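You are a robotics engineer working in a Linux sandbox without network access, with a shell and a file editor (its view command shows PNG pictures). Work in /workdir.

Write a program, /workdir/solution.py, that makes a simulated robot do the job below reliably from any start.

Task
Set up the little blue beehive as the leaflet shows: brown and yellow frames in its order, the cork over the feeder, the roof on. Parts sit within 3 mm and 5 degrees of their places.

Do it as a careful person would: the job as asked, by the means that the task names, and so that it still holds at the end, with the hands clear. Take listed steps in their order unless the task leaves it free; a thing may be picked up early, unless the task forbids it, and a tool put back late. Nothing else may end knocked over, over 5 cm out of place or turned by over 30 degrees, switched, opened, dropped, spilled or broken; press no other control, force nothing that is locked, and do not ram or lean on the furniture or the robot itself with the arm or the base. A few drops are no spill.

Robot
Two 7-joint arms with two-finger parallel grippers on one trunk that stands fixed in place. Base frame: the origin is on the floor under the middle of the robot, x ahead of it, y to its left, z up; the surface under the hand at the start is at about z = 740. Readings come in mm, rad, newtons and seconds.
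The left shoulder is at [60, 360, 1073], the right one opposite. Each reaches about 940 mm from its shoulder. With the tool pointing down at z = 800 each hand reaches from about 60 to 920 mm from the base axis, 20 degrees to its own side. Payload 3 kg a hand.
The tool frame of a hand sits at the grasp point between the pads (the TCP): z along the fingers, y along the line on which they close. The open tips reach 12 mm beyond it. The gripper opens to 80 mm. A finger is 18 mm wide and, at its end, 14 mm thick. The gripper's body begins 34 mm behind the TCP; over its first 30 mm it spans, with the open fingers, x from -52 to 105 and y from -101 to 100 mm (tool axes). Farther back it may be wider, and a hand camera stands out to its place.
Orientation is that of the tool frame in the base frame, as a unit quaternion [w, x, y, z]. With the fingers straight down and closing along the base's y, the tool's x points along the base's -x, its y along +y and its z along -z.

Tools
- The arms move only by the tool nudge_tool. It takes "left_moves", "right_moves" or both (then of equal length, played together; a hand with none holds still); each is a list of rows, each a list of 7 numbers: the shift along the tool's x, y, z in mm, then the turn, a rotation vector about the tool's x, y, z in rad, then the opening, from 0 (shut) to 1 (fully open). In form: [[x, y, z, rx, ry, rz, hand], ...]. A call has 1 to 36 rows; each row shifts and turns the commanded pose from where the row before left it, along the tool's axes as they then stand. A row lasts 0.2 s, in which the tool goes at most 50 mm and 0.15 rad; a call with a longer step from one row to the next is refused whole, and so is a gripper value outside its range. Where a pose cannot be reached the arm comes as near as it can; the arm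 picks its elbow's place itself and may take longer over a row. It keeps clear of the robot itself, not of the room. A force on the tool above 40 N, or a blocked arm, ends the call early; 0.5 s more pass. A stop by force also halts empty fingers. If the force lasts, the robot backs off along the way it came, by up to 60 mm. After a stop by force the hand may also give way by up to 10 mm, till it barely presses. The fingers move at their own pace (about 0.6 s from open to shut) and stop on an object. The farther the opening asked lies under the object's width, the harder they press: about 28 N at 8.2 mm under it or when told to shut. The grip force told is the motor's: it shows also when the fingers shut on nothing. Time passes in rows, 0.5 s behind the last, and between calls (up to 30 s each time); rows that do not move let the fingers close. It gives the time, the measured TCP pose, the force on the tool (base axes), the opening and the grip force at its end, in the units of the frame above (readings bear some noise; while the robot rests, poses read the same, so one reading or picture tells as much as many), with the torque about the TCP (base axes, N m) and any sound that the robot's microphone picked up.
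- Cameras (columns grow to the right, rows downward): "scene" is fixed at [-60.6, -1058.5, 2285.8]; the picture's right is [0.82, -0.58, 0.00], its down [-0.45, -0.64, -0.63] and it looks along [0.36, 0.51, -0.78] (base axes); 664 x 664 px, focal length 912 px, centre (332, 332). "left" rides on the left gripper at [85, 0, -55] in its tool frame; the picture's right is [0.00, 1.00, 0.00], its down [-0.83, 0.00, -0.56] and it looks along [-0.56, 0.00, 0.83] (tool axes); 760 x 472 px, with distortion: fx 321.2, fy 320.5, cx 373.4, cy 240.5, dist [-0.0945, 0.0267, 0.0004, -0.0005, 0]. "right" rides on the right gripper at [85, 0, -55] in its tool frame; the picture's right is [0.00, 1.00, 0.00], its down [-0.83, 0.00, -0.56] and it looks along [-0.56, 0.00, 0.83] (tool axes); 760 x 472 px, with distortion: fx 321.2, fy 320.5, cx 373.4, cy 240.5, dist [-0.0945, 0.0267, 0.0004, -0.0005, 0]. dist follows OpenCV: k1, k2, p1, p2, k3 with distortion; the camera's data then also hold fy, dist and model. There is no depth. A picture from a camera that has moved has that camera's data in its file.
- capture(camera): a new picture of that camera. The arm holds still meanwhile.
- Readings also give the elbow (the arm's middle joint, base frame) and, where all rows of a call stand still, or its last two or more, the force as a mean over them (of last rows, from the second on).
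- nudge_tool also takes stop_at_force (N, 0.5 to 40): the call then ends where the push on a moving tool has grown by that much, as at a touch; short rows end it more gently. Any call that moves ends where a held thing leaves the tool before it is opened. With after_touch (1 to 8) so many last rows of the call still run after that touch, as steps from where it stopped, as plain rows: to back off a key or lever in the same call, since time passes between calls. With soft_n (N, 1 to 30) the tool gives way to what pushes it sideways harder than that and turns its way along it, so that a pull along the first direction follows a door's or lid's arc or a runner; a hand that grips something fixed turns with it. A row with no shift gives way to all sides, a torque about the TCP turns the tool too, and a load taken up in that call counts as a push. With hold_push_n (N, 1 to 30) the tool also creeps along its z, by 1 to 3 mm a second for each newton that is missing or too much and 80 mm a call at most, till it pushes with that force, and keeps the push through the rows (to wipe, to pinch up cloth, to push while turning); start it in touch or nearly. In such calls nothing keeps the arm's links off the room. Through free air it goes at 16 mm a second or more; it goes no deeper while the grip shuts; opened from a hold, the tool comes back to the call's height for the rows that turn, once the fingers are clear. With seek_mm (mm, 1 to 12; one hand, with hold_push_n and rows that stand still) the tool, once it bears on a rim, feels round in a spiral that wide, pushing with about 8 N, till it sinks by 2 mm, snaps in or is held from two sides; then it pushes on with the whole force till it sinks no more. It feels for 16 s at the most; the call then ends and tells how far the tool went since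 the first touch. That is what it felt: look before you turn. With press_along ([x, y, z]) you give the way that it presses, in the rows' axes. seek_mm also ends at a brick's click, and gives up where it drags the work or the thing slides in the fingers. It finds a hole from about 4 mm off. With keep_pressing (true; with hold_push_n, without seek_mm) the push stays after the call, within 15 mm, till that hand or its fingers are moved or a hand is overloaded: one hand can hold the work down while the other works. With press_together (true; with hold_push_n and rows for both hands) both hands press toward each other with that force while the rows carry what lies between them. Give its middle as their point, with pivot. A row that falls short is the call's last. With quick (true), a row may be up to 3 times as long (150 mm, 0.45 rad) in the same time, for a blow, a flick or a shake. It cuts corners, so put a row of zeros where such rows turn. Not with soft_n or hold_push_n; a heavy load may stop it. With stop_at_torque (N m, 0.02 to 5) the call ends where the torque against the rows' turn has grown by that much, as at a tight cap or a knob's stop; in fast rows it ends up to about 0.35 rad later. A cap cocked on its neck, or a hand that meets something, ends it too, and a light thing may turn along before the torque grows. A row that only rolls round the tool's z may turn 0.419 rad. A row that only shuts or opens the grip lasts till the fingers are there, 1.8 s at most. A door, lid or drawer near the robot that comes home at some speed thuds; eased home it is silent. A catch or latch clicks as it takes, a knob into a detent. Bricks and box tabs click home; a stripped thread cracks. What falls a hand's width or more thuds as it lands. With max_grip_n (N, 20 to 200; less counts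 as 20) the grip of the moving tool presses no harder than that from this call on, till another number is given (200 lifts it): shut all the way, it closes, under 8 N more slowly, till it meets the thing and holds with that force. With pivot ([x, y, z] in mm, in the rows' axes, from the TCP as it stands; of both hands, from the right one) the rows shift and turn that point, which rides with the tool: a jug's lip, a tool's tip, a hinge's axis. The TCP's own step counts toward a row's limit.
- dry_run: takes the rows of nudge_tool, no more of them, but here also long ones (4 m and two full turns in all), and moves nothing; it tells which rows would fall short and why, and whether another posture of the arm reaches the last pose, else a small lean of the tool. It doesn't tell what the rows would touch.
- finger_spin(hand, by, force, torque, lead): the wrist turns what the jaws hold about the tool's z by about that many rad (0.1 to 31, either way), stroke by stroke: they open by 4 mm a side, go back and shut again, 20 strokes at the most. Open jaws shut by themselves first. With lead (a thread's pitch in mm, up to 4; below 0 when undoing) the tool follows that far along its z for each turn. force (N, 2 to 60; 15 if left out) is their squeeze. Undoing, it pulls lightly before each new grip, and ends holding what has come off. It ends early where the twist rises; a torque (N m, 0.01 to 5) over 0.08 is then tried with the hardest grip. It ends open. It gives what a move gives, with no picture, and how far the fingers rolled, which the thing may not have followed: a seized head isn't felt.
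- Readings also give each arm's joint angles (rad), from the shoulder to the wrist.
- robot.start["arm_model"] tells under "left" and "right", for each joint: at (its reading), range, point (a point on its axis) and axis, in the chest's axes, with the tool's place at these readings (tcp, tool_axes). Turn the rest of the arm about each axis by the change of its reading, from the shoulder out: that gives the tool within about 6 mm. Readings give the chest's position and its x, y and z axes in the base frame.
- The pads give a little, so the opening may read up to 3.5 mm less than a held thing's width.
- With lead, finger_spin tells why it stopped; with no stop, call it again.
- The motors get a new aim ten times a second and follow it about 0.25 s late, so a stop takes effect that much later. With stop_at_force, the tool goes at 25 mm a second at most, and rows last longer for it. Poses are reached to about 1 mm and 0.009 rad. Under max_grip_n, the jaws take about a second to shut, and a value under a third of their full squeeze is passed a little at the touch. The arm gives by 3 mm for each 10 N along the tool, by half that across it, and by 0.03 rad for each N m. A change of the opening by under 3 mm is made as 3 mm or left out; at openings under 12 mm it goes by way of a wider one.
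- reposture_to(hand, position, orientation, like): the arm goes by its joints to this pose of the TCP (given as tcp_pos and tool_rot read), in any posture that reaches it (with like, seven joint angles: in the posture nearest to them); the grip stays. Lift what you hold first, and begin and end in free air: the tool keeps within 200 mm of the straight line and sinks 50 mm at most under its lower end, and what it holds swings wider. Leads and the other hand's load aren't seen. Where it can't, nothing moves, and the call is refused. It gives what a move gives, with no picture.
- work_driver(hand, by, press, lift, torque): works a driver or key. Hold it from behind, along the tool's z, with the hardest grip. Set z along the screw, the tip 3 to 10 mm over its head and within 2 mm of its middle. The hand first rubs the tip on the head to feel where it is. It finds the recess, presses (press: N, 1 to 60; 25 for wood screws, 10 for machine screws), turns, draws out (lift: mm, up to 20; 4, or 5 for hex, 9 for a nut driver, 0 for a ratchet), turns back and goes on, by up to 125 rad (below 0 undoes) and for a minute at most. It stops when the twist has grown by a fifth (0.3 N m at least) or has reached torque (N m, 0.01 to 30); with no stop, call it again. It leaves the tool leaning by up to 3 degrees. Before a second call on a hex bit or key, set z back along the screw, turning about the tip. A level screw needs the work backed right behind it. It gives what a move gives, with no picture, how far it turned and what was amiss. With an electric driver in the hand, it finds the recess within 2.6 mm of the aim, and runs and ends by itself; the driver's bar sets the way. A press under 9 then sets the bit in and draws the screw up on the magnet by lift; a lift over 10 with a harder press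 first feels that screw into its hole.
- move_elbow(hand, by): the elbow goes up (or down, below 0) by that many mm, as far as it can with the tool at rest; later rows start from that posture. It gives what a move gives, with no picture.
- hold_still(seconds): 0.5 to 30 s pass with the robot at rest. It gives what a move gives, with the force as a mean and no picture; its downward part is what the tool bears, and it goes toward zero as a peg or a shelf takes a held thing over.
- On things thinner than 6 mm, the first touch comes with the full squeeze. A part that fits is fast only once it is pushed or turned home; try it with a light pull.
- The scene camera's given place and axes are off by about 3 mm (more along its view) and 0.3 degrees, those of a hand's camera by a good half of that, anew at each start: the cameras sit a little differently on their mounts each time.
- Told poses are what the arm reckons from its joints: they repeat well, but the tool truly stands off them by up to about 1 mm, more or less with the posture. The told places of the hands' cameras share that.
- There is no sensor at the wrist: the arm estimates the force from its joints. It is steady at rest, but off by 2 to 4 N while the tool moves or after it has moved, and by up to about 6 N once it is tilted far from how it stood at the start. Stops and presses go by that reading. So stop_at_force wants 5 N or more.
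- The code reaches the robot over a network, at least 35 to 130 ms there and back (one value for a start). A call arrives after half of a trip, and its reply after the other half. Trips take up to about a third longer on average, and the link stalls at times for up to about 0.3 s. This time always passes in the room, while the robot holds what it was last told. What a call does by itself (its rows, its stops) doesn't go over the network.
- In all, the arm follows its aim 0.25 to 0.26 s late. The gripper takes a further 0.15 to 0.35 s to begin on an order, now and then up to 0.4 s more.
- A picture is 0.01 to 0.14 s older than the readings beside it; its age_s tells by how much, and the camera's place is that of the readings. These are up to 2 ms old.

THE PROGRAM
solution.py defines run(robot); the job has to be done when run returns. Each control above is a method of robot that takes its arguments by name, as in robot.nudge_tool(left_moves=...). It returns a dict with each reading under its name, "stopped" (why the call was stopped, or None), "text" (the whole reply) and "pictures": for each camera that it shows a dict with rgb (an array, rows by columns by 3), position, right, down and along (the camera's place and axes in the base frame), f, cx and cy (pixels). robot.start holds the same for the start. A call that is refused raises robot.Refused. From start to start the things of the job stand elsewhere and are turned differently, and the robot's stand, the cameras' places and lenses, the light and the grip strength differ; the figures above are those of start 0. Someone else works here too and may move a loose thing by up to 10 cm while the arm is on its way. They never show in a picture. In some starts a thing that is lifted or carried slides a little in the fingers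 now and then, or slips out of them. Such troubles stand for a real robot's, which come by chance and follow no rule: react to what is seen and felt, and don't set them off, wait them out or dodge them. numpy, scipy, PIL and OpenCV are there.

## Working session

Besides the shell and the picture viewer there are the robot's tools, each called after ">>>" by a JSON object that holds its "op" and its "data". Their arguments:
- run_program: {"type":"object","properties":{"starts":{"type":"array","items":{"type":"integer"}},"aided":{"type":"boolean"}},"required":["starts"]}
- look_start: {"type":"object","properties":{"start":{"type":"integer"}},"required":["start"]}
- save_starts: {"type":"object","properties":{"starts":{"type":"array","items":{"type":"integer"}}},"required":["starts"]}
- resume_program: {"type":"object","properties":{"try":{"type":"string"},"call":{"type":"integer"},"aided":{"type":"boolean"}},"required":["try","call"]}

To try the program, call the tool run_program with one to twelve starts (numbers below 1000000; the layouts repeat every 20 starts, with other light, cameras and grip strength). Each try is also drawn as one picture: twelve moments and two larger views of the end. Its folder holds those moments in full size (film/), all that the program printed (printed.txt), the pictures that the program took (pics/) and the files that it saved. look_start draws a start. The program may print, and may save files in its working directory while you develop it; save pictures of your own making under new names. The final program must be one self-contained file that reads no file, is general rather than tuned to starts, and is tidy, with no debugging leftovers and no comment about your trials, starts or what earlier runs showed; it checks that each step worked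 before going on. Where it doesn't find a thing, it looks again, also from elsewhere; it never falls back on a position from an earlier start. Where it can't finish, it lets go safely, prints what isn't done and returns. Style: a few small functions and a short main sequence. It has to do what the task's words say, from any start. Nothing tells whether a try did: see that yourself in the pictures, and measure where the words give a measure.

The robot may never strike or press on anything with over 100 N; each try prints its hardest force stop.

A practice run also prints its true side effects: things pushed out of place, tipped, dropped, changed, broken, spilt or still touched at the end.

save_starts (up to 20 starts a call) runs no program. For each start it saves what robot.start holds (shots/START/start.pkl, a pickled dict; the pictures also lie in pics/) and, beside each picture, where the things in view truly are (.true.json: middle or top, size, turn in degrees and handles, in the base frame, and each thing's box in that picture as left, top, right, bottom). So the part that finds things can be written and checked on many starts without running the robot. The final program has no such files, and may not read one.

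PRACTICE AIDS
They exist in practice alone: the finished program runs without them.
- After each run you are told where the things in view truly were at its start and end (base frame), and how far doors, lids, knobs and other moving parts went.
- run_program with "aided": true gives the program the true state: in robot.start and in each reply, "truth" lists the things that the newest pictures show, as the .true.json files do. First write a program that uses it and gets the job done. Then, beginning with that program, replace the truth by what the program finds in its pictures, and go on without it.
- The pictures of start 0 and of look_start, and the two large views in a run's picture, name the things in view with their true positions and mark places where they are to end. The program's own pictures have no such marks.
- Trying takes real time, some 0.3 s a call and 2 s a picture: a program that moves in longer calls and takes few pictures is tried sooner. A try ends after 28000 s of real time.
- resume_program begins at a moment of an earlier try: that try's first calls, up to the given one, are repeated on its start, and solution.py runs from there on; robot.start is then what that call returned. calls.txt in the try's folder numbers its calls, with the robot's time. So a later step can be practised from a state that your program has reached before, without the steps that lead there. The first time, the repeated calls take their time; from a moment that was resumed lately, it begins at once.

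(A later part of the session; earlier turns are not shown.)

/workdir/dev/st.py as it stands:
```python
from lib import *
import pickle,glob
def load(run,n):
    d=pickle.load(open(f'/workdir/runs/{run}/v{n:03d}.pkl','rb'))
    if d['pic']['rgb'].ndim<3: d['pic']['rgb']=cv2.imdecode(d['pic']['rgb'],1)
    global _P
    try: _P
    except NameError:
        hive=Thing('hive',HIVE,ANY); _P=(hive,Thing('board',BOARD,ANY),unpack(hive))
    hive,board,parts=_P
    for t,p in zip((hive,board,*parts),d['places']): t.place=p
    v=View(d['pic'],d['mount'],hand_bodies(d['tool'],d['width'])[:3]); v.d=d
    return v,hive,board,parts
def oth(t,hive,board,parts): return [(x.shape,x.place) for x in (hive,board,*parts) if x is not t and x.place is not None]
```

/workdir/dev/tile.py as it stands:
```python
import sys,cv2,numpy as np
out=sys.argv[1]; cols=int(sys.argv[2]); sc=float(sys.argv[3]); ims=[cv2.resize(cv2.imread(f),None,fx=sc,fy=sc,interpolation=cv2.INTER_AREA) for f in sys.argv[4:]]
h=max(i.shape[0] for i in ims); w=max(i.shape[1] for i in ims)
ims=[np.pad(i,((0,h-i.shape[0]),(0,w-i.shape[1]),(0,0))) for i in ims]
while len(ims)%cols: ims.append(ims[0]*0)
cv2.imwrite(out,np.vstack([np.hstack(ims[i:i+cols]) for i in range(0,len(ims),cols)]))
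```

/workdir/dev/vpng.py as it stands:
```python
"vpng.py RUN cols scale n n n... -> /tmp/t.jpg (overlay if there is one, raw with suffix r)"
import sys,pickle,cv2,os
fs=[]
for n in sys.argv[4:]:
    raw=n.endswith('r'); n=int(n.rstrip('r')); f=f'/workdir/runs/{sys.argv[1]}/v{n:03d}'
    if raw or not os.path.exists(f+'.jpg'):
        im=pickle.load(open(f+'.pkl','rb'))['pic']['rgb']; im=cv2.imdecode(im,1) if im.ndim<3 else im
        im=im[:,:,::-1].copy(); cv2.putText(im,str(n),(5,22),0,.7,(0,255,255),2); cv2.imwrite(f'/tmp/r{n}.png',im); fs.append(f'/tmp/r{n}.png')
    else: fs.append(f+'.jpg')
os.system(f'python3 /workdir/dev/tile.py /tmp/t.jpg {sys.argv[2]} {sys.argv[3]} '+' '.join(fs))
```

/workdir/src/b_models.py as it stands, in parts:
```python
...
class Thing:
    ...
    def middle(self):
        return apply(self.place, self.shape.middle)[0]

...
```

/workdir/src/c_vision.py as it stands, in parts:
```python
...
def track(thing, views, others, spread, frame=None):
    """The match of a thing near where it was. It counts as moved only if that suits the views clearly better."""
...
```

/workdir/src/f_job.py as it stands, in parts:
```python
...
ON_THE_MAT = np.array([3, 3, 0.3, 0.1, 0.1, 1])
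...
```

```bash
cd /workdir/runs; cut1(){ sed -E 's/ +/ /g; s/\[ /[/g; s/ \]/]/g; s/stopped in //; s/^ ?[0-9]+s //' | cut -c1-170; }; awk '/LOCATE entrance/{f=1} f' 011_start7/log.txt | cut1
```

```text
#276 v85 LOCATE entrance gate q0.56/601 [623.8 -275.2 797.5] tilt 5 err [-0.2 -0.2 0.5] 
#278 PLAN r c0.1 at[-14. 0. 85.] w25 tilt5 wr-54 st476 rise0 > r c0.6 at[-14. 0. 85.] w25 tilt0 wr-88 st621 rise0 
#281 v86 follow entrance gate q0.45/306 moved [0.1 0. 0.] err [-0.1 -0.2 0.5]
#283 SEIZED width 25.5 q3 [0.579, 0.438, -0.398]
#287 v87 follow entrance gate q0.43/304 moved [0.4 -0.1 0.1] err [0.2 -0.1 0.1]
#290 v88 follow entrance gate q0.44/304 moved [0.1 -0. -0.2] err [0.3 0.4 0.1]
#290 at52 [1.6 0.7 1.1 0.1 -0.3 0.] top [1.2 0.5] high 1.1 F [-2.0, 1.0, 0.6]
#292 STOP row 3 (right hand): touch 8
#293 v89 follow entrance gate FALSE q0.22/235 moved [0. 0. 0.] err [0.2 -0. 0.5]
#293 at0 [1.4 0. 2.5 0.1 -0.4 0.] top [0.8 -0.1] high 2.6 F [-1.0, 1.3, 1.6]
#296 STOP row 3 (right hand): touch 8
#297 v90 follow entrance gate q0.26/227 moved [0.2 -0. 0.] err [0.2 0.6 0.2]
#297 at0 [0.7 0.4 2.2 -0.4 -0.7 -0.1] top [-0.3 1.] high 2.4 F [-0.1, 1.0, 2.2]
#300 STOP row 3 (right hand): touch 8
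#301 v91 follow entrance gate q0.27/227 moved [0.1 -0. 0.] err [0.4 0.4 0.5]
#301 at0 [0.6 0.6 2.5 0.2 -0.4 -0.1] top [-0. 0.3] high 2.6 F [-0.5, 1.4, 1.6]
#304 STOP row 3 (right hand): touch 8
#305 v92 follow entrance gate q0.28/225 moved [-0.1 -0. -0.3] err [0.5 0.3 0.2]
#305 at0 [0.9 -0.4 2.2 0.3 -0.6 -0.1] top [-0. -0.9] high 2.4 F [0.8, 1.4, 2.5]
#308 STOP row 3 (right hand): touch 8
#309 v93 follow entrance gate q0.28/225 moved [0.1 -0. 0.2] err [0.5 0.1 0.2]
#309 at0 [0.6 -0.8 2.1 0.2 -0.1 -0.1] top [0.4 -1.1] high 2.2 F [-0.4, 1.6, 1.8]
#316 v95 SITS entrance gate True q0.52/659 [573.4 110.5 810.] tilt 0 err [-0.6 0.5 -0.] [0.1 -0.8 2. 0. -0.4 0.]
#320 v97 LOCATE crown board q0.67/3180 [516.1 414.1 765.8] tilt 9 err [-0.9 -0.9 -1.2] 
#322 PLAN l c0.1 at[0. -29. 25.] w14 tilt9 wr37 st356 rise0 > l c0.2 at[0. -29. 25.] w14 tilt0 wr70 st586 rise0 
#325 v98 follow crown board q0.62/1266 moved [0.1 -0.1 0.2] err [-0.8 -1. -1.]
#327 SEIZED width 13.7 q3 [0.48, 0.433, -0.354]
#330 v99 follow crown board q0.51/923 moved [-0.3 -0.1 0.3] err [-0.3 -1. -0.3]
#333 v100 follow crown board q0.58/913 moved [0.1 -0.8 -0.2] err [-0.3 -1.5 -0.7]
#333 at19 [-3.9 -1.5 1.8 -0.1 0.4 -0.2] top [-3.7 -1.4] high 2.5 F [1.7, 0.5, -0.6]
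#337 v101 follow crown board q0.55/915 moved [-0.3 0.1 -0.1] err [-0.2 -1.1 -0.8]
#337 at19 [-2.5 -1.1 2.6 -0.1 0.4 -0.3] top [-2.3 -1.1] high 3.3 F [1.4, 0.5, -0.4]
#341 v102 follow crown board q0.55/916 moved [0. 0.2 0.5] err [-0.6 -0.8 -0.5]
#341 at19 [-2.9 0. 2.9 0. 0.4 -0.3] top [-2.7 0.] high 3.4 F [1.0, -0.6, -1.6]
#345 v103 follow crown board q0.56/916 moved [-0.2 0.1 -0.3] err [-0.3 -1.4 -0.8]
#345 at19 [-2.4 -1.5 2.6 -0. 0.4 -0.3] top [-2.2 -1.5] high 3.2 F [0.6, -0.2, -0.8]
#349 v104 follow crown board q0.56/918 moved [0.3 0.1 0.1] err [0.2 -1.5 -0.2]
#349 at19 [-3.2 0.3 2.2 -0.1 0.4 -0.3] top [-3. 0.3] high 3.0 F [1.6, 0.7, -1.2]
#353 v105 follow crown board q0.58/914 moved [-0.1 -0.1 0.1] err [-0.3 -1.2 -0.7]
#353 at19 [-3.6 -2.4 2.7 -0.2 0.4 -0.2] top [-3.4 -2.3] high 3.7 F [0.7, -1.0, -1.5]
#357 v106 follow crown board q0.56/916 moved [-0.1 -0. 0.2] err [-0. -1.1 -0.7]
#357 at19 [-5.2 -0.3 1.7 -0.2 0.4 -0.3] top [-5. -0.2] high 2.7 F [1.1, 0.8, -1.3]
#361 v107 follow crown board q0.57/914 moved [0.1 -0.1 -0.3] err [-0.7 -1.2 -0.2]
#361 at19 [-2. 0.6 2.3 -0.2 0.4 -0.3] top [-1.8 0.7] high 3.2 F [1.4, 0.5, -0.2]
#362 TROUBLE in put the crown board does not go in
#370 v109 LOCATE crown board q0.64/3186 [515.1 412.4 765.7] tilt 9 err [-0.9 -0.6 -1.3] 
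#372 PLAN l c0.1 at[0. -29. 25.] w14 tilt9 wr37 st355 rise0 > l c0.2 at[0. -29. 25.] w14 tilt0 wr70 st586 rise0 
#375 v110 follow crown board q0.59/1263 moved [0.1 -0.2 0.4] err [-0.7 -0.7 -0.9]
#377 SEIZED width 13.7 q3 [0.56, 0.447, -0.422]
#380 v111 follow crown board q0.50/927 moved [-0.4 -0.1 0.1] err [0.3 -1. -0.7]
#383 v112 follow crown board q0.52/924 moved [-0. -0.1 0.2] err [-0.4 -0.4 -0.5]
#383 at19 [-4. -0.7 1.9 -0.3 0.8 -0.2] top [-3.5 -0.5] high 3.7 F [1.7, 0.0, -2.1]
#387 v113 follow crown board q0.56/920 moved [-0.2 -0.1 -0.2] err [-0.5 -0.6 -0.9]
#387 at19 [-3. -0.8 1.6 0. 0.5 -0.2] top [-2.7 -0.8] high 2.2 F [1.2, 1.0, 0.0]
#389 STOP row 1 (left hand): touch 8
#390 v114 follow crown board q0.53/920 moved [-0.1 0. 0.1] err [-0.4 -1. -0.4]
#390 at0 [-3.5 -0. 14.1 0.1 0.1 -0.1] top [-3.5 -0.1] high 14.5 F [2.5, 0.0, 0.3]
#394 v115 follow crown board q0.52/906 moved [0.1 -0.1 -0.2] err [-0.2 -0.4 -0.6]
#394 at0 [-0.1 -1.3 0.7 0.1 -0.2 0.1] top [-0.2 -1.4] high 1.3 F [-0.4, 0.2, 3.4]
#400 v117 SITS crown board True q0.48/2736 [655.7 109.7 886.2] tilt 0 err [-0.3 -0.3 -0.8] [-0.1 -1.3 0.5 0.1 -0. -0.1]
#405 v119 LOCATE cork q0.62/301 [559.4 -297.2 762.9] tilt 2 err [0.4 -0.2 -1.1] 
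#407 PLAN r c0.0 at[0. 0. 23.] w34 tilt2 wr0 st432 rise0 > r c0.3 at[0. 0. 23.] w34 tilt0 wr13 st634 rise0 
#410 v120 follow cork q0.49/147 moved [-0. 0.3 0.] err [0.3 0. -1.1]
#412 SEIZED width 32.5 q3 [0.522, 0.501, -0.328]
#415 v121 follow cork q0.32/108 moved [-0. 0.1 0.] err [-0.2 0.6 -1.3]
#415 v121 follow crown board q0.69/559 moved [0.9 -0. -0.1] err [-0.8 0.2 -0.9]
#418 v122 follow cork FALSE q0.18/109 moved [0. 0. 0.] err [-0.2 0.7 -1.3]
#418 v122 follow crown board q0.65/428 moved [0.1 0.1 0.] err [-0.5 0.2 -0.9]
#418 at13 [-0.9 -0.5 -2.7 0. 0.2 0.1] top [-0.8 -0.5] high -2.6 F [0.6, 1.5, 0.7]
#420 STOP row 2 (right hand): touch 8
#421 v123 follow cork q0.33/54 moved [-0. -0. -0.] err [-0.1 0.4 -1.1]
#421 v123 follow crown board q0.72/329 moved [-0. -0.1 -0.] err [-0.3 0.1 -0.9]
#421 at0 [0.1 0.4 -0.4 0.1 0.2 0.1] top [0.2 0.3] high -0.3 F [-0.2, 1.3, 1.3]
#427 v125 follow crown board q0.61/2540 moved [-0.5 -0.6 -0.] err [-0.3 -0.2 -0.9]
#427 v125 SITS cork True q0.59/232 [655.5 19.9 883.2] tilt 1 err [-0.5 -0.1 -0.8] [-0.2 0.2 -0.2 0.3 -0.5 0.]
#431 v127 LOCATE queen cell plug q0.53/282 [496.7 -319.3 761.6] tilt 1 err [0.7 -0.3 -1.4] 
#433 PLAN r c0.4 at[1. 0. 45.] w26 tilt10 wr21 st358 rise0 > r c1.0 at[1. 0. 45.] w26 tilt10 wr-24 st663 rise0 
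#436 v128 follow queen cell plug q0.47/162 moved [0.3 1.5 0.] err [1. 1.2 -1.4]
#438 SEIZED width 24.5 q3 [2.271, -0.522, -2.417]
#441 v129 follow queen cell plug q0.34/122 moved [0.1 0.1 0.4] err [0.1 1.3 -1.8]
#441 v129 follow crown board q0.61/784 moved [-0.1 -0.5 -0.] err [-0.3 -0.7 -0.9]
#444 v130 follow queen cell plug q0.33/104 moved [0.5 -0. 0.3] err [0.9 1.7 -1.2]
#444 v130 follow crown board q0.64/670 moved [0.2 0.1 -0.] err [-0.1 -0.6 -0.9]
#444 at13 [0.4 0.7 0.1 0.9 -0.9 0.] top [-0.2 -0.1] high 0.5 F [-0.2, 3.5, 2.7]
#447 v131 follow queen cell plug q0.29/63 moved [-0. -0. -0.1] err [0.6 1.1 -1.8]
#447 v131 follow crown board q0.54/588 moved [0.1 -0.2 -0.] err [-0.1 -0.8 -0.9]
#447 at0 [-0.1 2.1 -0.4 0.5 -0.3 0.1] top [-0.4 1.7] high -0.2 F [0.4, 7.0, 4.2]
#454 v133 follow crown board q0.49/2659 moved [-1.5 0.6 0.2] err [-0.5 -1.1 -0.7]
#454 v133 SITS queen cell plug True q0.70/185 [654.1 132.3 871.3] tilt 0 err [0.1 -0.7 -1.7] [-0.3 0.3 -1.5 -0.3 -0. -0.8]
#458 v135 LOCATE roof q0.59/1894 [781.8 430.4 782.6] tilt 0 err [-0.2 0.4 -1.4] 
#460 PLAN l c0.1 at[0. 0. 59.] w20 tilt0 wr-51 st654 rise0 > l c0.0 at[0. 0. 59.] w20 tilt0 wr-22 st575 rise0 
#463 v136 follow roof q0.48/557 moved [0. -0. 0.2] err [-0.1 0.4 -1.2]
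#465 SEIZED width 22.0 q3 [2.398, -1.21, -2.161]
#468 v137 follow roof q0.46/397 moved [0.2 -2. -0.] err [0.1 -1.9 -1.4]
#468 v137 follow crown board q0.00/0 moved [0. 0. 0.] err [-0.5 -1.1 -0.7]
#471 v138 follow roof q0.46/397 moved [0. 0. -0.1] err [-0.1 -1.2 -1.8]
#471 v138 follow crown board q0.00/0 moved [0. 0. 0.] err [-0.5 -1.1 -0.7]
#471 at42 [-0.7 -1.1 -0.5 -0.4 0.1 -0.5] top [-0.6 -0.7] high 0.6 F [0.7, 0.7, -3.3]
#474 v139 follow roof q0.43/397 moved [-0.2 -0.1 0.4] err [-0. -1.5 -1.2]
#474 v139 follow crown board q0.00/0 moved [0. 0. 0.] err [-0.5 -1.1 -0.7]
#474 at0 [-0.6 -1.5 0.1 -0.3 0.1 -0.3] top [-0.5 -1.2] high 0.9 F [1.6, 1.4, 0.9]
#480 v141 follow crown board q0.00/0 moved [0. 0. 0.] err [-0.6 -1.2 -0.7]
#480 v141 SITS roof True q0.49/1717 [653.9 109.9 896.7] tilt 0 err [-0.1 -0.1 -1.3] [-0.5 0.2 -0.1 0. 0. -0.1]
#481 END 13
```

```bash
cat > /workdir/dev/lg <<'E'
#!/bin/bash
# lg RUN [from-regex] [lines] [exclude-regex]
awk -v p="${2:-.}" '$0~p{f=1} f' /workdir/runs/$1/log.txt | sed -E 's/ +/ /g; s/\[ /[/g; s/ \]/]/g; s/stopped in //; s/^ ?[0-9]+s //; s/entrance //; s/queen cell //; s/ frame/F/; s/ hand\)/)/' | grep -vE "${4:-^$}" | cut -c1-150 | head -${3:-60}
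E
chmod +x /workdir/dev/lg; cd /workdir/dev; ./lg 011_start3 "LOCATE entrance" 34; echo; ./lg 011_start6 "LOCATE entrance" 75 "follow (crown|cork).*q0.[3-9]"
```

```text
#245 v77 LOCATE gate q0.57/742 [471.2 -306.6 745.1] tilt 75 err [1.2 -0.6 0.1] 
#246 dry left hand would fall short: row 8, 9, 10 (row 8: the arm would meet the other arm; short by 22.0 mm and 0.052 rad; another posture of the arm
#247 dry left hand would fall short: row 8, 9, 10 (row 8: the arm would meet the other arm; short by 22.0 mm and 0.052 rad; another posture of the arm
#248 dry left hand would fall short: row 8, 9, 10 (row 8: the arm would meet the other arm; short by 65.0 mm and 0.157 rad; no clear posture reaches t
#249 dry left hand would fall short: row 8, 9, 10 (row 8: the arm would meet the other arm; short by 65.0 mm and 0.157 rad; no clear posture reaches t
#250 dry left hand would fall short: row 8, 9, 10 (row 8: the arm would meet the other arm; short by 22.0 mm and 0.052 rad; another posture of the arm
#251 dry left hand would fall short: row 8, 9, 10 (row 8: the arm would meet the other arm; short by 55.0 mm and 0.122 rad; no clear posture reaches t
#252 dry left hand would fall short: row 8, 9, 10 (row 8: the arm would meet the other arm; short by 55.0 mm and 0.122 rad; no clear posture reaches t
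#256 PLAN r c0.6 at[8. 0. 57.] w50 tilt1 wr4 st349 rise0 > l c1.1 at[-16. 0. 85.] w25 tilt15 wr79 st498 rise0 RELAY
#259 v78 follow gate q0.52/295 moved [-0.5 -0.3 0.1] err [0.6 -0.9 0.2]
#261 SEIZED width 49.2 q3 [0.197, 0.358, -0.063]
#264 v79 follow gate q0.51/252 moved [0.8 -0.9 -0.1] err [-0.1 1. 0.1]
#266 v80 follow gate q0.55/405 moved [-0.1 0.4 0.4] err [0.8 1.4 0.5]
#268 SEIZED width 25.5 q3 [0.478, 0.017, 0.028]
#275 v81 follow gate q0.46/326 moved [0.2 -0. 0.] err [-0.5 -0.9 0.8]
#278 v82 follow gate q0.44/326 moved [-0. 0.1 -0.1] err [-0.1 -0.5 1.7]
#278 at52 [-0.3 0. 0.6 0.1 0.1 0.1] top [-0.2 -0.2] high 0.7 F [-6.0, 0.9, 0.0]
#280 STOP row 3 (left): touch 8
#281 v83 follow gate FALSE q0.15/242 moved [0. 0. 0.] err [-0.2 -0.2 1.4]
#281 at0 [-0.6 -0.6 3.3 0.1 -0.1 0.1] top [-0.7 -0.8] high 3.4 F [-1.6, 0.5, 0.1]
#284 STOP row 3 (left): touch 8
#285 v84 follow gate FALSE q0.22/242 moved [0. 0. 0.] err [-0.1 -0.6 1.9]
#285 at0 [-0.6 -0.9 3.8 0.3 -0.1 0.1] top [-0.7 -1.4] high 3.9 F [-0.3, 1.3, -0.5]
#288 STOP row 3 (left): touch 8
#289 v85 follow gate FALSE q0.16/242 moved [0. 0. 0.] err [-0.4 -0.7 1.6]
#289 at0 [-1. -1.1 3.5 0.1 -0.1 0.1] top [-1.1 -1.3] high 3.5 F [-1.1, 1.2, 0.9]
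#292 STOP row 3 (left): touch 8
#293 v86 follow gate FALSE q0.21/242 moved [0. 0. 0.] err [-0.3 -0.9 1.7]
#293 at0 [-0.9 -0.3 3.6 0.1 -0.1 0.1] top [-1. -0.6] high 3.6 F [-1.7, 0.2, -1.5]
#296 STOP row 3 (left): touch 8
#297 v87 follow gate FALSE q0.22/242 moved [0. 0. 0.] err [-0.1 -0.7 1.7]
#297 at0 [-0.7 -1.1 3.5 0.2 -0.1 0.1] top [-0.8 -1.4] high 3.6 F [-2.5, -1.5, -0.7]
#300 STOP row 3 (left): touch 8
#301 v88 follow gate FALSE q0.23/242 moved [0. 0. 0.] err [-0.1 -0.4 1.6]

#266 v85 LOCATE gate q0.55/1008 [696.1 -343.4 762.8] tilt 91 err [1.1 -0.4 -0.2] 
#266 NO PLAN
#270 STOP row 1 (right): touch 6
#272 DRAGGED [652.8 -318.4 762.8]
#276 v87 LOCATE gate q0.55/1019 [654.2 -318.4 762.9] tilt 90 err [1.2 -0.4 -0.1] 
#280 PLAN r c10.5 at[-11. 0. 35.] w50 tilt0 wr-22 st518 rise0 > l c1.0 at[-17. 0. 85.] w25 tilt0 wr-100 st613 rise0 RELAY
#283 v88 follow gate q0.51/373 moved [1.1 0.4 0.4] err [2.3 0. 0.3]
#285 SEIZED width 49.1 q3 [0.051, 0.634, 0.012]
#288 v89 follow gate q0.32/292 moved [0. -0.2 0.4] err [-0. 1. 1.8]
#290 v90 follow gate q0.49/285 moved [0.1 -1.6 -0.6] err [0.1 -0.6 1.2]
#292 SEIZED width 25.8 q3 [0.093, 0.002, 0.431]
#299 v91 follow gate q0.44/218 moved [0.7 -0.9 -0.6] err [-0.3 -1.1 0.3]
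#299 v91 follow hive q0.74/306 moved [-1.1 -1.1 0.1] err [0.3 -1.2 0.8]
#302 v92 follow gate q0.42/183 moved [-0. -0. -0.1] err [-0.1 -1. 0.6]
#302 at52 [0.1 -0.2 -0.7 -0.2 0.2 -0.1] top [0.4 0.1] high -0.6 F [0.4, 0.8, -0.3]
#304 STOP row 3 (left): touch 8
#305 v93 follow gate q0.00/0 moved [0. 0. 0.] err [0.9 -1. 0.3]
#305 at0 [1. -1.3 2. -0.2 0.2 -0.] top [1.3 -1.] high 2.1 F [1.1, 2.0, -0.2]
#311 v95 SITS gate True q0.46/601 [623.5 -40.4 810.7] tilt 2 err [0.5 -0.4 0.7] [0.8 -0.9 2.7 -0. -1.8 -0.1]
#315 v97 LOCATE crown board q0.58/3210 [590. 218.4 766.8] tilt 0 err [1. -0.6 -0.2] 
#316 dry right hand would fall short: row 7, 8, 9 (row 7: the arm would meet the other arm; short by 92.0 mm and 0.14 rad; no clear posture reaches th
#318 PLAN l c0.4 at[-1. -29. 25.] w14 tilt10 wr-44 st511 rise0 > l c1.4 at[-1. -29. 25.] w14 tilt10 wr-101 st670 rise0 
#323 SEIZED width 13.9 q3 [0.342, 0.595, -0.061]
#326 v99 follow hive FALSE q0.21/83 moved [0. 0. 0.] err [0.6 -0.7 0.8]
#326 FIND hive [702.6 6.1 751.8]
#326 v99 follow hive FALSE q0.18/255 moved [0. 0. 0.] err [14.2 27.2 0.3]
#326 TROUBLE in put the hive is not where it was
#334 v101 LOCATE crown board q0.58/3214 [590.7 218.5 766.9] tilt 0 err [0.7 -0.5 -0.1] 
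#335 dry right hand would fall short: row 7, 8, 9 (row 7: the arm would meet the other arm; short by 92.0 mm and 0.14 rad; no clear posture reaches th
#337 PLAN l c0.4 at[-1. -29. 25.] w14 tilt10 wr-44 st512 rise0 > l c1.4 at[-1. -29. 25.] w14 tilt10 wr-101 st670 rise0 
#342 SEIZED width 13.9 q3 [0.304, 0.597, -0.026]
#345 v103 follow hive FALSE q0.17/81 moved [0. 0. 0.] err [0.6 -0.7 0.8]
#345 FIND hive [584.2 84.5 752.]
#348 v104 follow hive FALSE q0.01/77 moved [0. 0. 0.] err [-86.9 115.1 0.5]
#348 FIND hive [642.4 -22.8 753.]
#348 at19 [106. -61.1 -0.2 -0. 0.7 2.9] top [106.4 -61.1] high 0.6 F [0.3, 0.0, -3.4]
#350 STOP row 2 (left): touch 8
#351 at0 [-0.6 -0.1 6.8 -3. 0.3 0.] top [-0.5 1.5] high 14.2 F [0.1, 0.7, 0.3]
#354 STOP row 2 (left): touch 8
#355 at0 [-0.1 0.8 6.8 -2.9 0.6 -0.4] top [0.2 2.3] high 14.4 F [0.2, -2.0, -0.7]
#358 STOP row 2 (left): touch 8
#359 at0 [0.5 0.7 7.6 3.2 0.5 0.5] top [0.7 -1.] high 15.7 F [-1.2, 2.2, -1.8]
#362 STOP row 1 (left): touch 8
#363 at0 [-1.1 -1.4 10.7 -1.2 0.2 0.2] top [-1. -0.8] high 13.5 F [0.2, 1.6, -1.8]
#366 STOP row 2 (left): touch 8
#367 at0 [-0.2 0.6 6.8 -3. 0.5 -0.5] top [0. 2.1] high 14.2 F [0.7, -2.1, 0.3]
#370 STOP row 2 (left): touch 8
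#371 at0 [0.7 0.6 5.4 2.2 0.5 0.4] top [1. -0.5] high 11.1 F [-0.4, 2.4, -1.5]
#374 STOP row 2 (left): touch 8
#375 at0 [0.3 -0.8 -0.1 -0.1 0.5 0.5] top [0.6 -0.8] high 0.7 F [0.0, 0.1, 1.3]
#381 v113 SITS crown board True q0.57/2679 [643.8 -21.2 886.8] tilt 0 err [0.8 -0.2 -0.2] [0.3 -1.2 0.4 -0.1 0.5 0.7]
#386 v115 LOCATE cork q0.59/308 [600.7 -441.1 762.8] tilt 2 err [1.7 -0.1 -1.2] 
#388 PLAN r c0.0 at[0. 0. 23.] w34 tilt2 wr34 st475 rise0 > r c0.6 at[0. 0. 23.] w34 tilt0 wr11 st682 rise0 
#393 SEIZED width 33.0 q3 [-0.356, 0.552, 0.18]
#399 v118 follow cork q0.27/130 moved [0. -0.1 -0.1] err [0.5 0.7 -1.5]
#399 at13 [-0.7 -0.7 -0.4 -0.2 0.1 -0.2] top [-0.7 -0.6] high -0.3 F [-1.4, -0.8, 0.1]
#401 STOP row 2 (right): touch 8
#402 at0 [-0.5 -1.3 3.8 -0.3 0. -0.3] top [-0.5 -1.1] high 3.9 F [-0.6, -1.6, 2.6]
#405 STOP row 2 (right): touch 8
#406 v120 follow cork q0.28/113 moved [0. 0.1 0.1] err [0.5 1.1 -1.7]
#406 at0 [1.4 0.4 3.3 -0.4 0.2 -1.4] top [1.5 0.5] high 3.4 F [-2.4, -1.0, 0.3]
#409 STOP row 2 (right): touch 8
#410 v121 follow cork FALSE q0.24/113 moved [0. 0. 0.] err [1. 1. -1.4]
#410 at0 [-0.2 0. 0.8 0. 0.1 0.1] top [-0.2 0.] high 0.9 F [0.0, -2.1, 2.1]
#416 v123 follow hive q0.16/55 moved [3.3 2.9 1.6] err [-25.3 9.9 2.9]
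#416 v123 SITS cork True q0.48/213 [689.9 54.8 882.6] tilt 2 err [0.9 -0.2 -1.4] [-0.5 1. -1.5 -1.5 -0.9 -0.2]
#420 v125 LOCATE plug q0.47/303 [525.5 -389.2 763.3] tilt 7 err [-0.5 -1.2 0.3] 
#422 PLAN r c0.1 at[0. 0. 45.] w26 tilt7 wr-9 st423 rise0 > r c0.3 at[0. 0. 45.] w26 tilt0 wr-14 st585 rise0 
#425 v126 follow plug q0.45/161 moved [0.7 0.3 -2.] err [0.3 -0.9 -1.6]
#427 SEIZED width 24.9 q3 [0.056, 0.393, -0.096]
#430 v127 follow plug q0.31/143 moved [1.4 2.9 -0.8] err [1.9 2.2 -2.1]
#433 v128 follow plug q0.32/118 moved [0. 0.1 0.1] err [1.9 2.5 -3.3]
#433 at13 [2.2 0.5 -0.4 0.2 -0.2 0.1] top [2. 0.3] high -0.3 F [-4.5, -0.8, 2.9]
#435 STOP row 2 (right): touch 8
#436 v129 follow plug q0.27/110 moved [-0. -0. 0.] err [2. 2. -2.8]
```

```bash
cd /workdir/dev; ./lg 011_start0 "LOCATE entrance" 14; echo; ./lg 011_start14 "LOCATE entrance" 12; echo;  ./lg 011_start15 "LOCATE brown" 48; echo; grep -B3 -A3 "is not where it was" ../runs/011_start[67]/log.txt -h | grep -E "LOCATE (feeder)|follow feeder.*FALSE" | cut -c1-150
```

```text
#241 v77 LOCATE gate q0.71/768 [684.1 -442.6 772.8] tilt 53 err [1.1 -0.6 -0.2] 
#241 NO PLAN
#245 STOP row 1 (right): touch 6
#247 DRAGGED [640.8 -417.6 772.8]
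#251 v79 LOCATE gate q0.65/709 [684.2 -442.6 773.] tilt 54 err [0.2 -0.6 0.] 
#251 NO PLAN
#255 STOP row 1 (right): touch 6
#257 DRAGGED [640.9 -417.6 773.]
#261 v81 LOCATE gate q0.67/713 [684.8 -443.1 772.8] tilt 53 err [0.8 -1.1 -0.2] 
#261 NO PLAN
#265 STOP row 1 (right): touch 6
#267 DRAGGED [641.5 -418.1 772.8]
#275 v85 LOCATE gate q0.69/664 [685. -442.6 773.] tilt 53 err [0. -0.6 -0.] 
#275 NO PLAN

#354 v103 LOCATE gate q0.49/682 [630.2 -426.6 756.8] tilt 91 err [0.2 0.4 -0.2] 
#358 PLAN r c16.1 at[0. -25. 40.] w6 tilt21 wr-62 st529 rise0 > l c0.3 at[-14. 0. 85.] w25 tilt0 wr73 st563 rise0 RELAY
#361 v104 follow gate q0.33/256 moved [0.1 0. 0.1] err [0.2 0.4 -0.1]
#363 SEIZED width 5.3 q3 [-0.091, 0.604, 0.056]
#366 v105 follow gate FALSE q0.04/95 moved [0. 0. 0.] err [0. 2.2 -2.8]
#368 v106 follow gate q0.47/370 moved [1.3 -1.4 1.4] err [1.3 -0.2 -1.4]
#369 STOP row 2 (left): touch 12
#369 TROUBLE in seize the fingers met something beside the gate
#371 UNWIND right [-0.07, 0.344, 0.047, 2.016, -0.429, 0.991, 0.661] [623. -423.9 914.7]
#373 REPOSTURE [0.106, 0.129, -0.115, 1.82, -0.33, 1.372, 0.496]
#381 v108 LOCATE gate q0.61/693 [634.8 -416.3 752.9] tilt 84 err [-0.2 0.7 -1.1] 
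#381 NO PLAN

#82 v28 LOCATE brownF q0.46/879 [795.3 -103.8 803.] tilt 1 err [0.3 1.2 0.] 
#84 PLAN r c2.1 at[-4. 0. 99.] w16 tilt28 wr-64 st607 rise0 > r c2.9 at[-4. 0. 99.] w16 tilt28 wr-85 st688 rise0 
#87 v29 follow brownF q0.46/201 moved [0.2 0.2 0.1] err [0.5 1.5 0.1]
#89 SEIZED width 15.5 q3 [0.255, 0.808, 0.079]
#92 v30 follow brownF q0.42/246 moved [-6.8 -4.7 -2.3] err [-6. -4.6 -2.8]
#94 STOP row 2 (right): touch 8
#95 v31 follow brownF FALSE q0.19/246 moved [0. 0. 0.] err [-7.3 -5.1 -3.5]
#95 at18 [1.7 1.5 62.5 0.3 -0.3 -0.4] top [1.2 1.] high 62.8 F [0.7, 1.0, 1.9]
#98 STOP row 2 (right): touch 8
#99 v32 follow brownF FALSE q0.04/244 moved [0. 0. 0.] err [-9.1 -4.2 -3.7]
#99 at18 [-1.8 -3.6 58.2 -0.7 0.2 0.] top [-1.4 -2.6] high 58.5 F [1.4, 1.5, -1.0]
#102 STOP row 2 (right): touch 8
#103 v33 follow brownF FALSE q0.06/245 moved [0. 0. 0.] err [-8.9 -4.1 -4.]
#103 at18 [-0.4 2.3 61.9 0.4 0.1 -0.] top [-0.3 1.6] high 62.0 F [1.4, 2.6, -0.5]
#106 STOP row 2 (right): touch 8
#107 v34 follow brownF FALSE q0.06/245 moved [0. 0. 0.] err [-8.3 -3.7 -3.6]
#107 at18 [0.1 -1.6 60.3 0.1 0.3 -0.] top [0.6 -1.7] high 60.6 F [1.3, 0.8, -0.6]
#110 STOP row 2 (right): touch 8
#111 v35 follow brownF FALSE q0.05/246 moved [0. 0. 0.] err [-7.8 -3.9 -3.8]
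#111 at18 [2. 0.1 65.1 -0.3 -0.2 -0.] top [1.7 0.5] high 65.3 F [1.4, 0.2, 1.2]
#114 STOP row 2 (right): touch 8
#115 v36 follow brownF FALSE q0.03/245 moved [0. 0. 0.] err [-7.9 -3.2 -4.2]
#115 at18 [-0.3 -0.1 59.7 -0.1 -0.5 -0.3] top [-1. -0.] high 60.1 F [0.5, -1.0, 0.0]
#118 STOP row 2 (right): touch 8
#119 v37 follow brownF q0.38/271 moved [2.9 -1.1 -1.] err [-6.7 -5. -5.5]
#119 at18 [2.5 -0.5 59.4 -1. -2.2 0.6] top [-1. 1.] high 61.7 F [0.7, -0.5, 0.3]
#122 STOP row 2 (right): touch 8
#123 v38 follow brownF q0.39/268 moved [1.5 -0. 0.9] err [-5.4 -4.6 -4.4]
#123 at18 [4.3 0.5 61.5 -0. -1.6 0.2] top [1.7 0.5] high 63.2 F [0.0, 0.3, 0.0]
#124 TROUBLE in put the brownF does not go in
#125 UNWIND right [0.288, 0.684, 0.058, 1.616, -0.482, 0.398, 0.731] [788.8 -102.3 923.7]
#127 REPOSTURE [0.579, 0.496, -0.272, 1.508, -0.063, 0.686, 0.415]
#143 FIND brownF [820.7 -412.5 758.7] 82
#157 FIND brownF [549.8 271.5 783.7] 23
#171 FIND brownF [814.4 -182.7 753.7] 86
#185 FIND brownF [498. 444.2 747.3] 98
#199 FIND brownF [695.5 -139. 746.8] 84
#213 FIND brownF [822. -158.3 752.6] 92
#213 TROUBLE in locate the brownF was not found
#231 FIND brownF [880.1 -246.8 756.1] 130
#240 FIND brownF [637.4 -413.1 792.4] 14
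#253 FIND brownF [854.7 -149.1 759.4] 110
#267 FIND brownF [454.1 -351.2 800.5] 8
#281 FIND brownF [840.2 -403.9 753.9] 89
#281 TROUBLE in locate the brownF was not found
#295 FIND brownF [858.8 -148.6 759.] 102
#299 UNWIND right [-0.073, 0.935, 0.536, 1.054, -0.457, 1.225, -0.187] [816. -180.5 951.3]
#301 REPOSTURE [0.194, 0.955, 0.127, 0.532, -0.112, 1.621, -0.346]

 311s #28 v12 LOCATE feeder  q0.61/1581 [ 684.1 -236.   789.1] tilt 1 err [ 1.1 -0.   0.1] 
 329s #33    v13 follow feeder FALSE q0.03/477 moved [0. 0. 0.] err [47.1 26.   0.1]
 394s #41 v17 LOCATE feeder  q0.62/1579 [ 638.3 -262.4  788.9] tilt 1 err [ 1.3 -0.4 -0.1] 
 385s #61    v21 follow feeder lid FALSE q0.02/828 moved [0. 0. 0.] err [ 49.8 -64.3   0.9]
 422s #69 v25 LOCATE feeder lid  q0.74/1878 [416.7 -89.5 753.6] tilt 0 err [-0.3 -0.5  0.6] 
```

```bash
cd /workdir/dev; python3 vpng.py 011_start15 2 1 30 30r; mv /tmp/t.jpg /tmp/a.jpg; python3 vpng.py 011_start14 2 1 105 106 107 108; python3 tile.py /tmp/t.jpg 1 1 /tmp/a.jpg /tmp/t.jpg; python3 -c "
import cv2,numpy as np
a=cv2.imread('/tmp/t.jpg'); cv2.imwrite('/tmp/t.jpg',np.vstack([a[:472],a[944:]]))"
```

```text
(no output)
```

View /tmp/t.jpg

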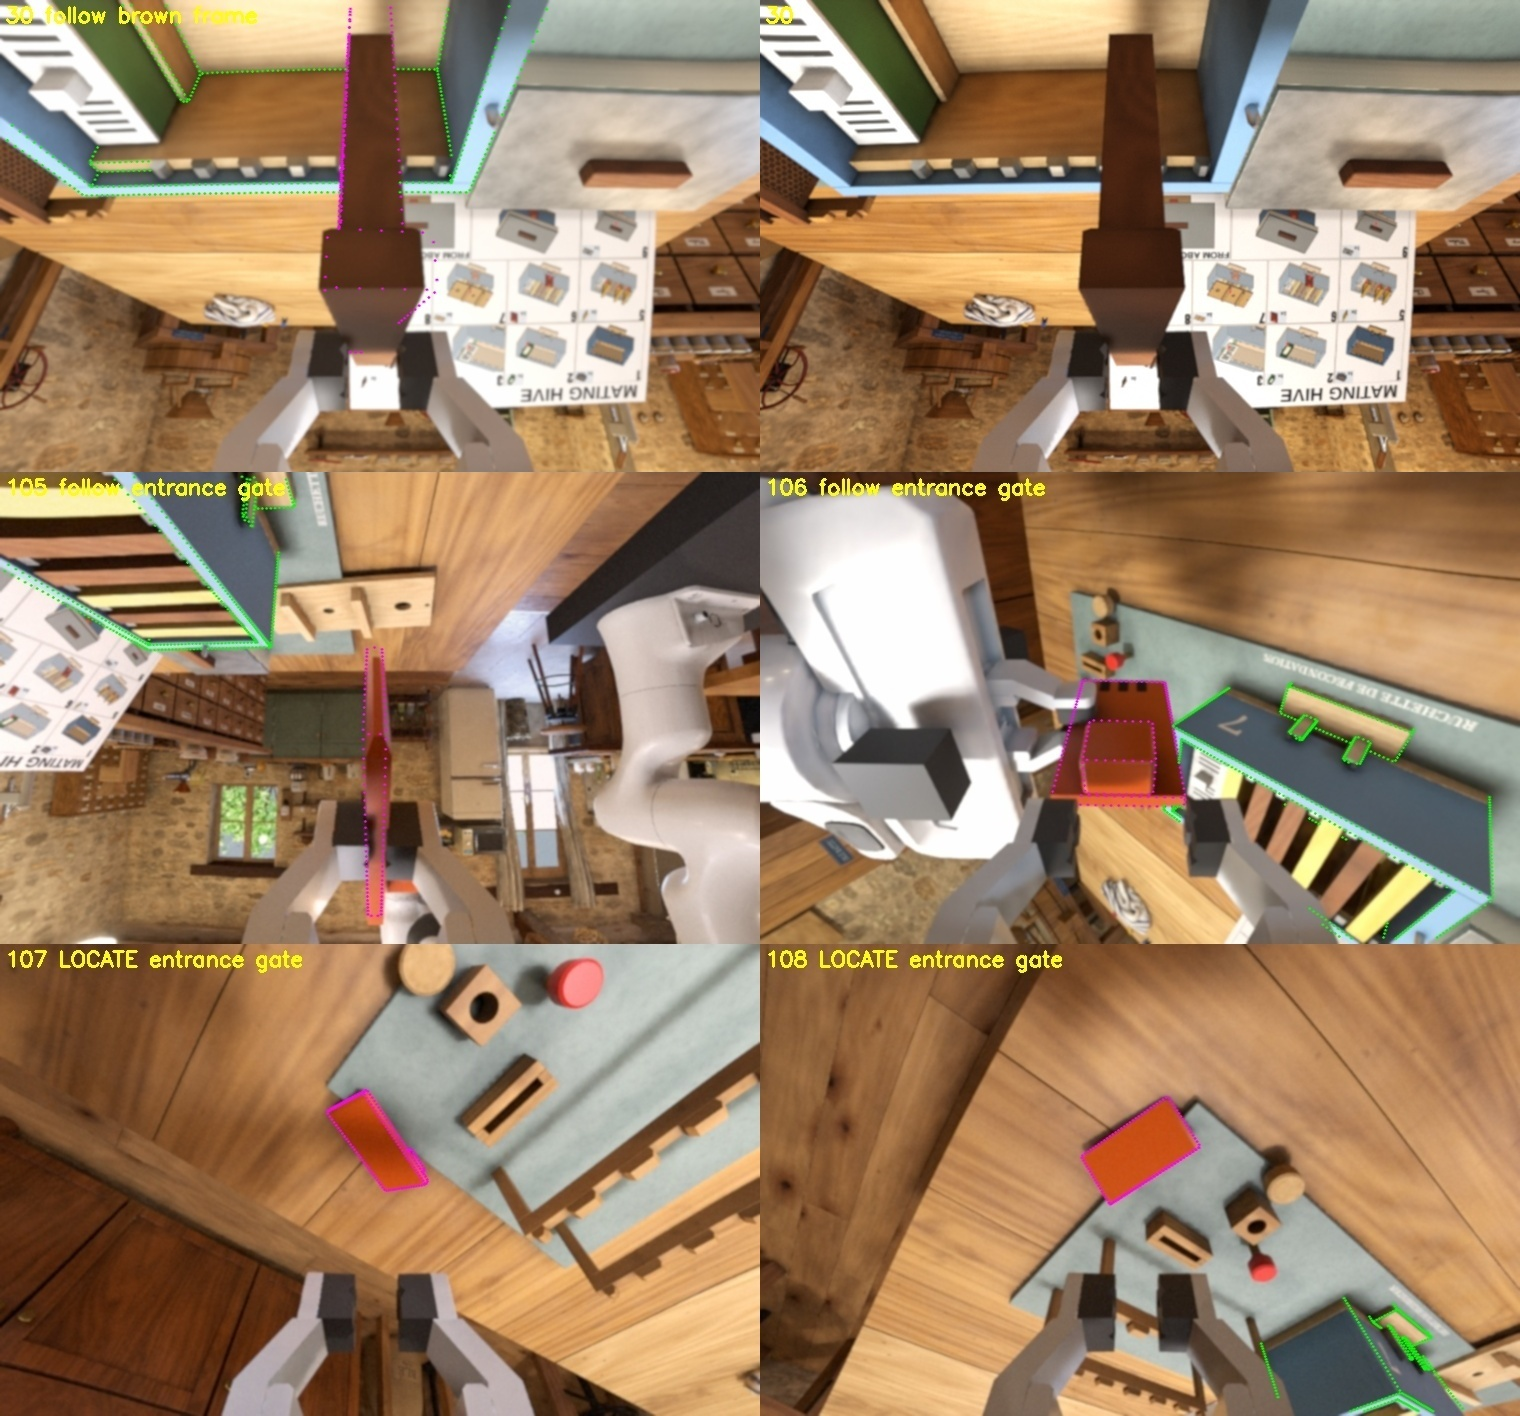

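```bash
cd /workdir/dev; python3 vpng.py 011_start15 2 1 39r 40r; cat > t5.py <<'E'
from st import *
import collections
for run in ('011_start7','011_start6'):
  out=[]
  for f in sorted(glob.glob(f'../runs/{run}/v*.pkl'))[12:(141 if run[-1]=='7' else 103)]:
    n=int(f[-7:-4]); v,hive,board,parts=load(run,n)
    if np.linalg.norm(v.camera[:2,3]-hive.middle[:2])>260 or n<76: continue
    held=v.d['width']<60 and np.array([np.linalg.norm(p.middle-v.d['tool'][:3,3]) for p in parts]).min()<70
    m=track(hive,[v],oth(hive,hive,board,parts),ON_THE_MAT); out.append(f'{n}:{m.quality:.2f}/{m.shown:.0f}')
  print(run,*out)
E
OMP_NUM_THREADS=1 python3 t5.py
```

```text
011_start7 79:0.59/2129 80:0.53/1189 81:0.64/918 82:0.72/1710 83:0.73/1158 87:0.63/1524 88:0.64/1477 89:0.46/680 90:0.52/643 91:0.54/656 92:0.52/642 93:0.53/649 94:0.67/1663 95:0.63/1598 99:0.26/1579 100:0.59/434 101:0.69/358 102:0.66/375 103:0.69/358 104:0.67/379 105:0.66/386 106:0.59/422 107:0.69/245 111:0.27/1579 112:0.58/428 113:0.69/380 114:0.65/368 115:0.66/220 116:0.51/73 117:0.61/336 121:0.55/101 122:0.52/116 123:0.53/125 124:0.49/210 125:0.54/143 129:0.00/0 130:0.00/0 131:0.00/0 132:0.55/152 133:0.61/355 135:0.00/0 137:0.00/0 138:0.00/0 139:0.00/0 140:0.00/0 141:0.61/204
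011_start6 78:0.57/2125 79:0.53/1200 80:0.62/956 81:0.60/945 82:0.69/1532 83:0.67/1376 84:0.61/231 86:0.60/544 89:0.69/451 90:0.65/722 91:0.73/307 92:0.70/227 93:0.29/16 94:0.68/1512 95:0.64/1662 99:0.10/1395 103:0.10/1396
```

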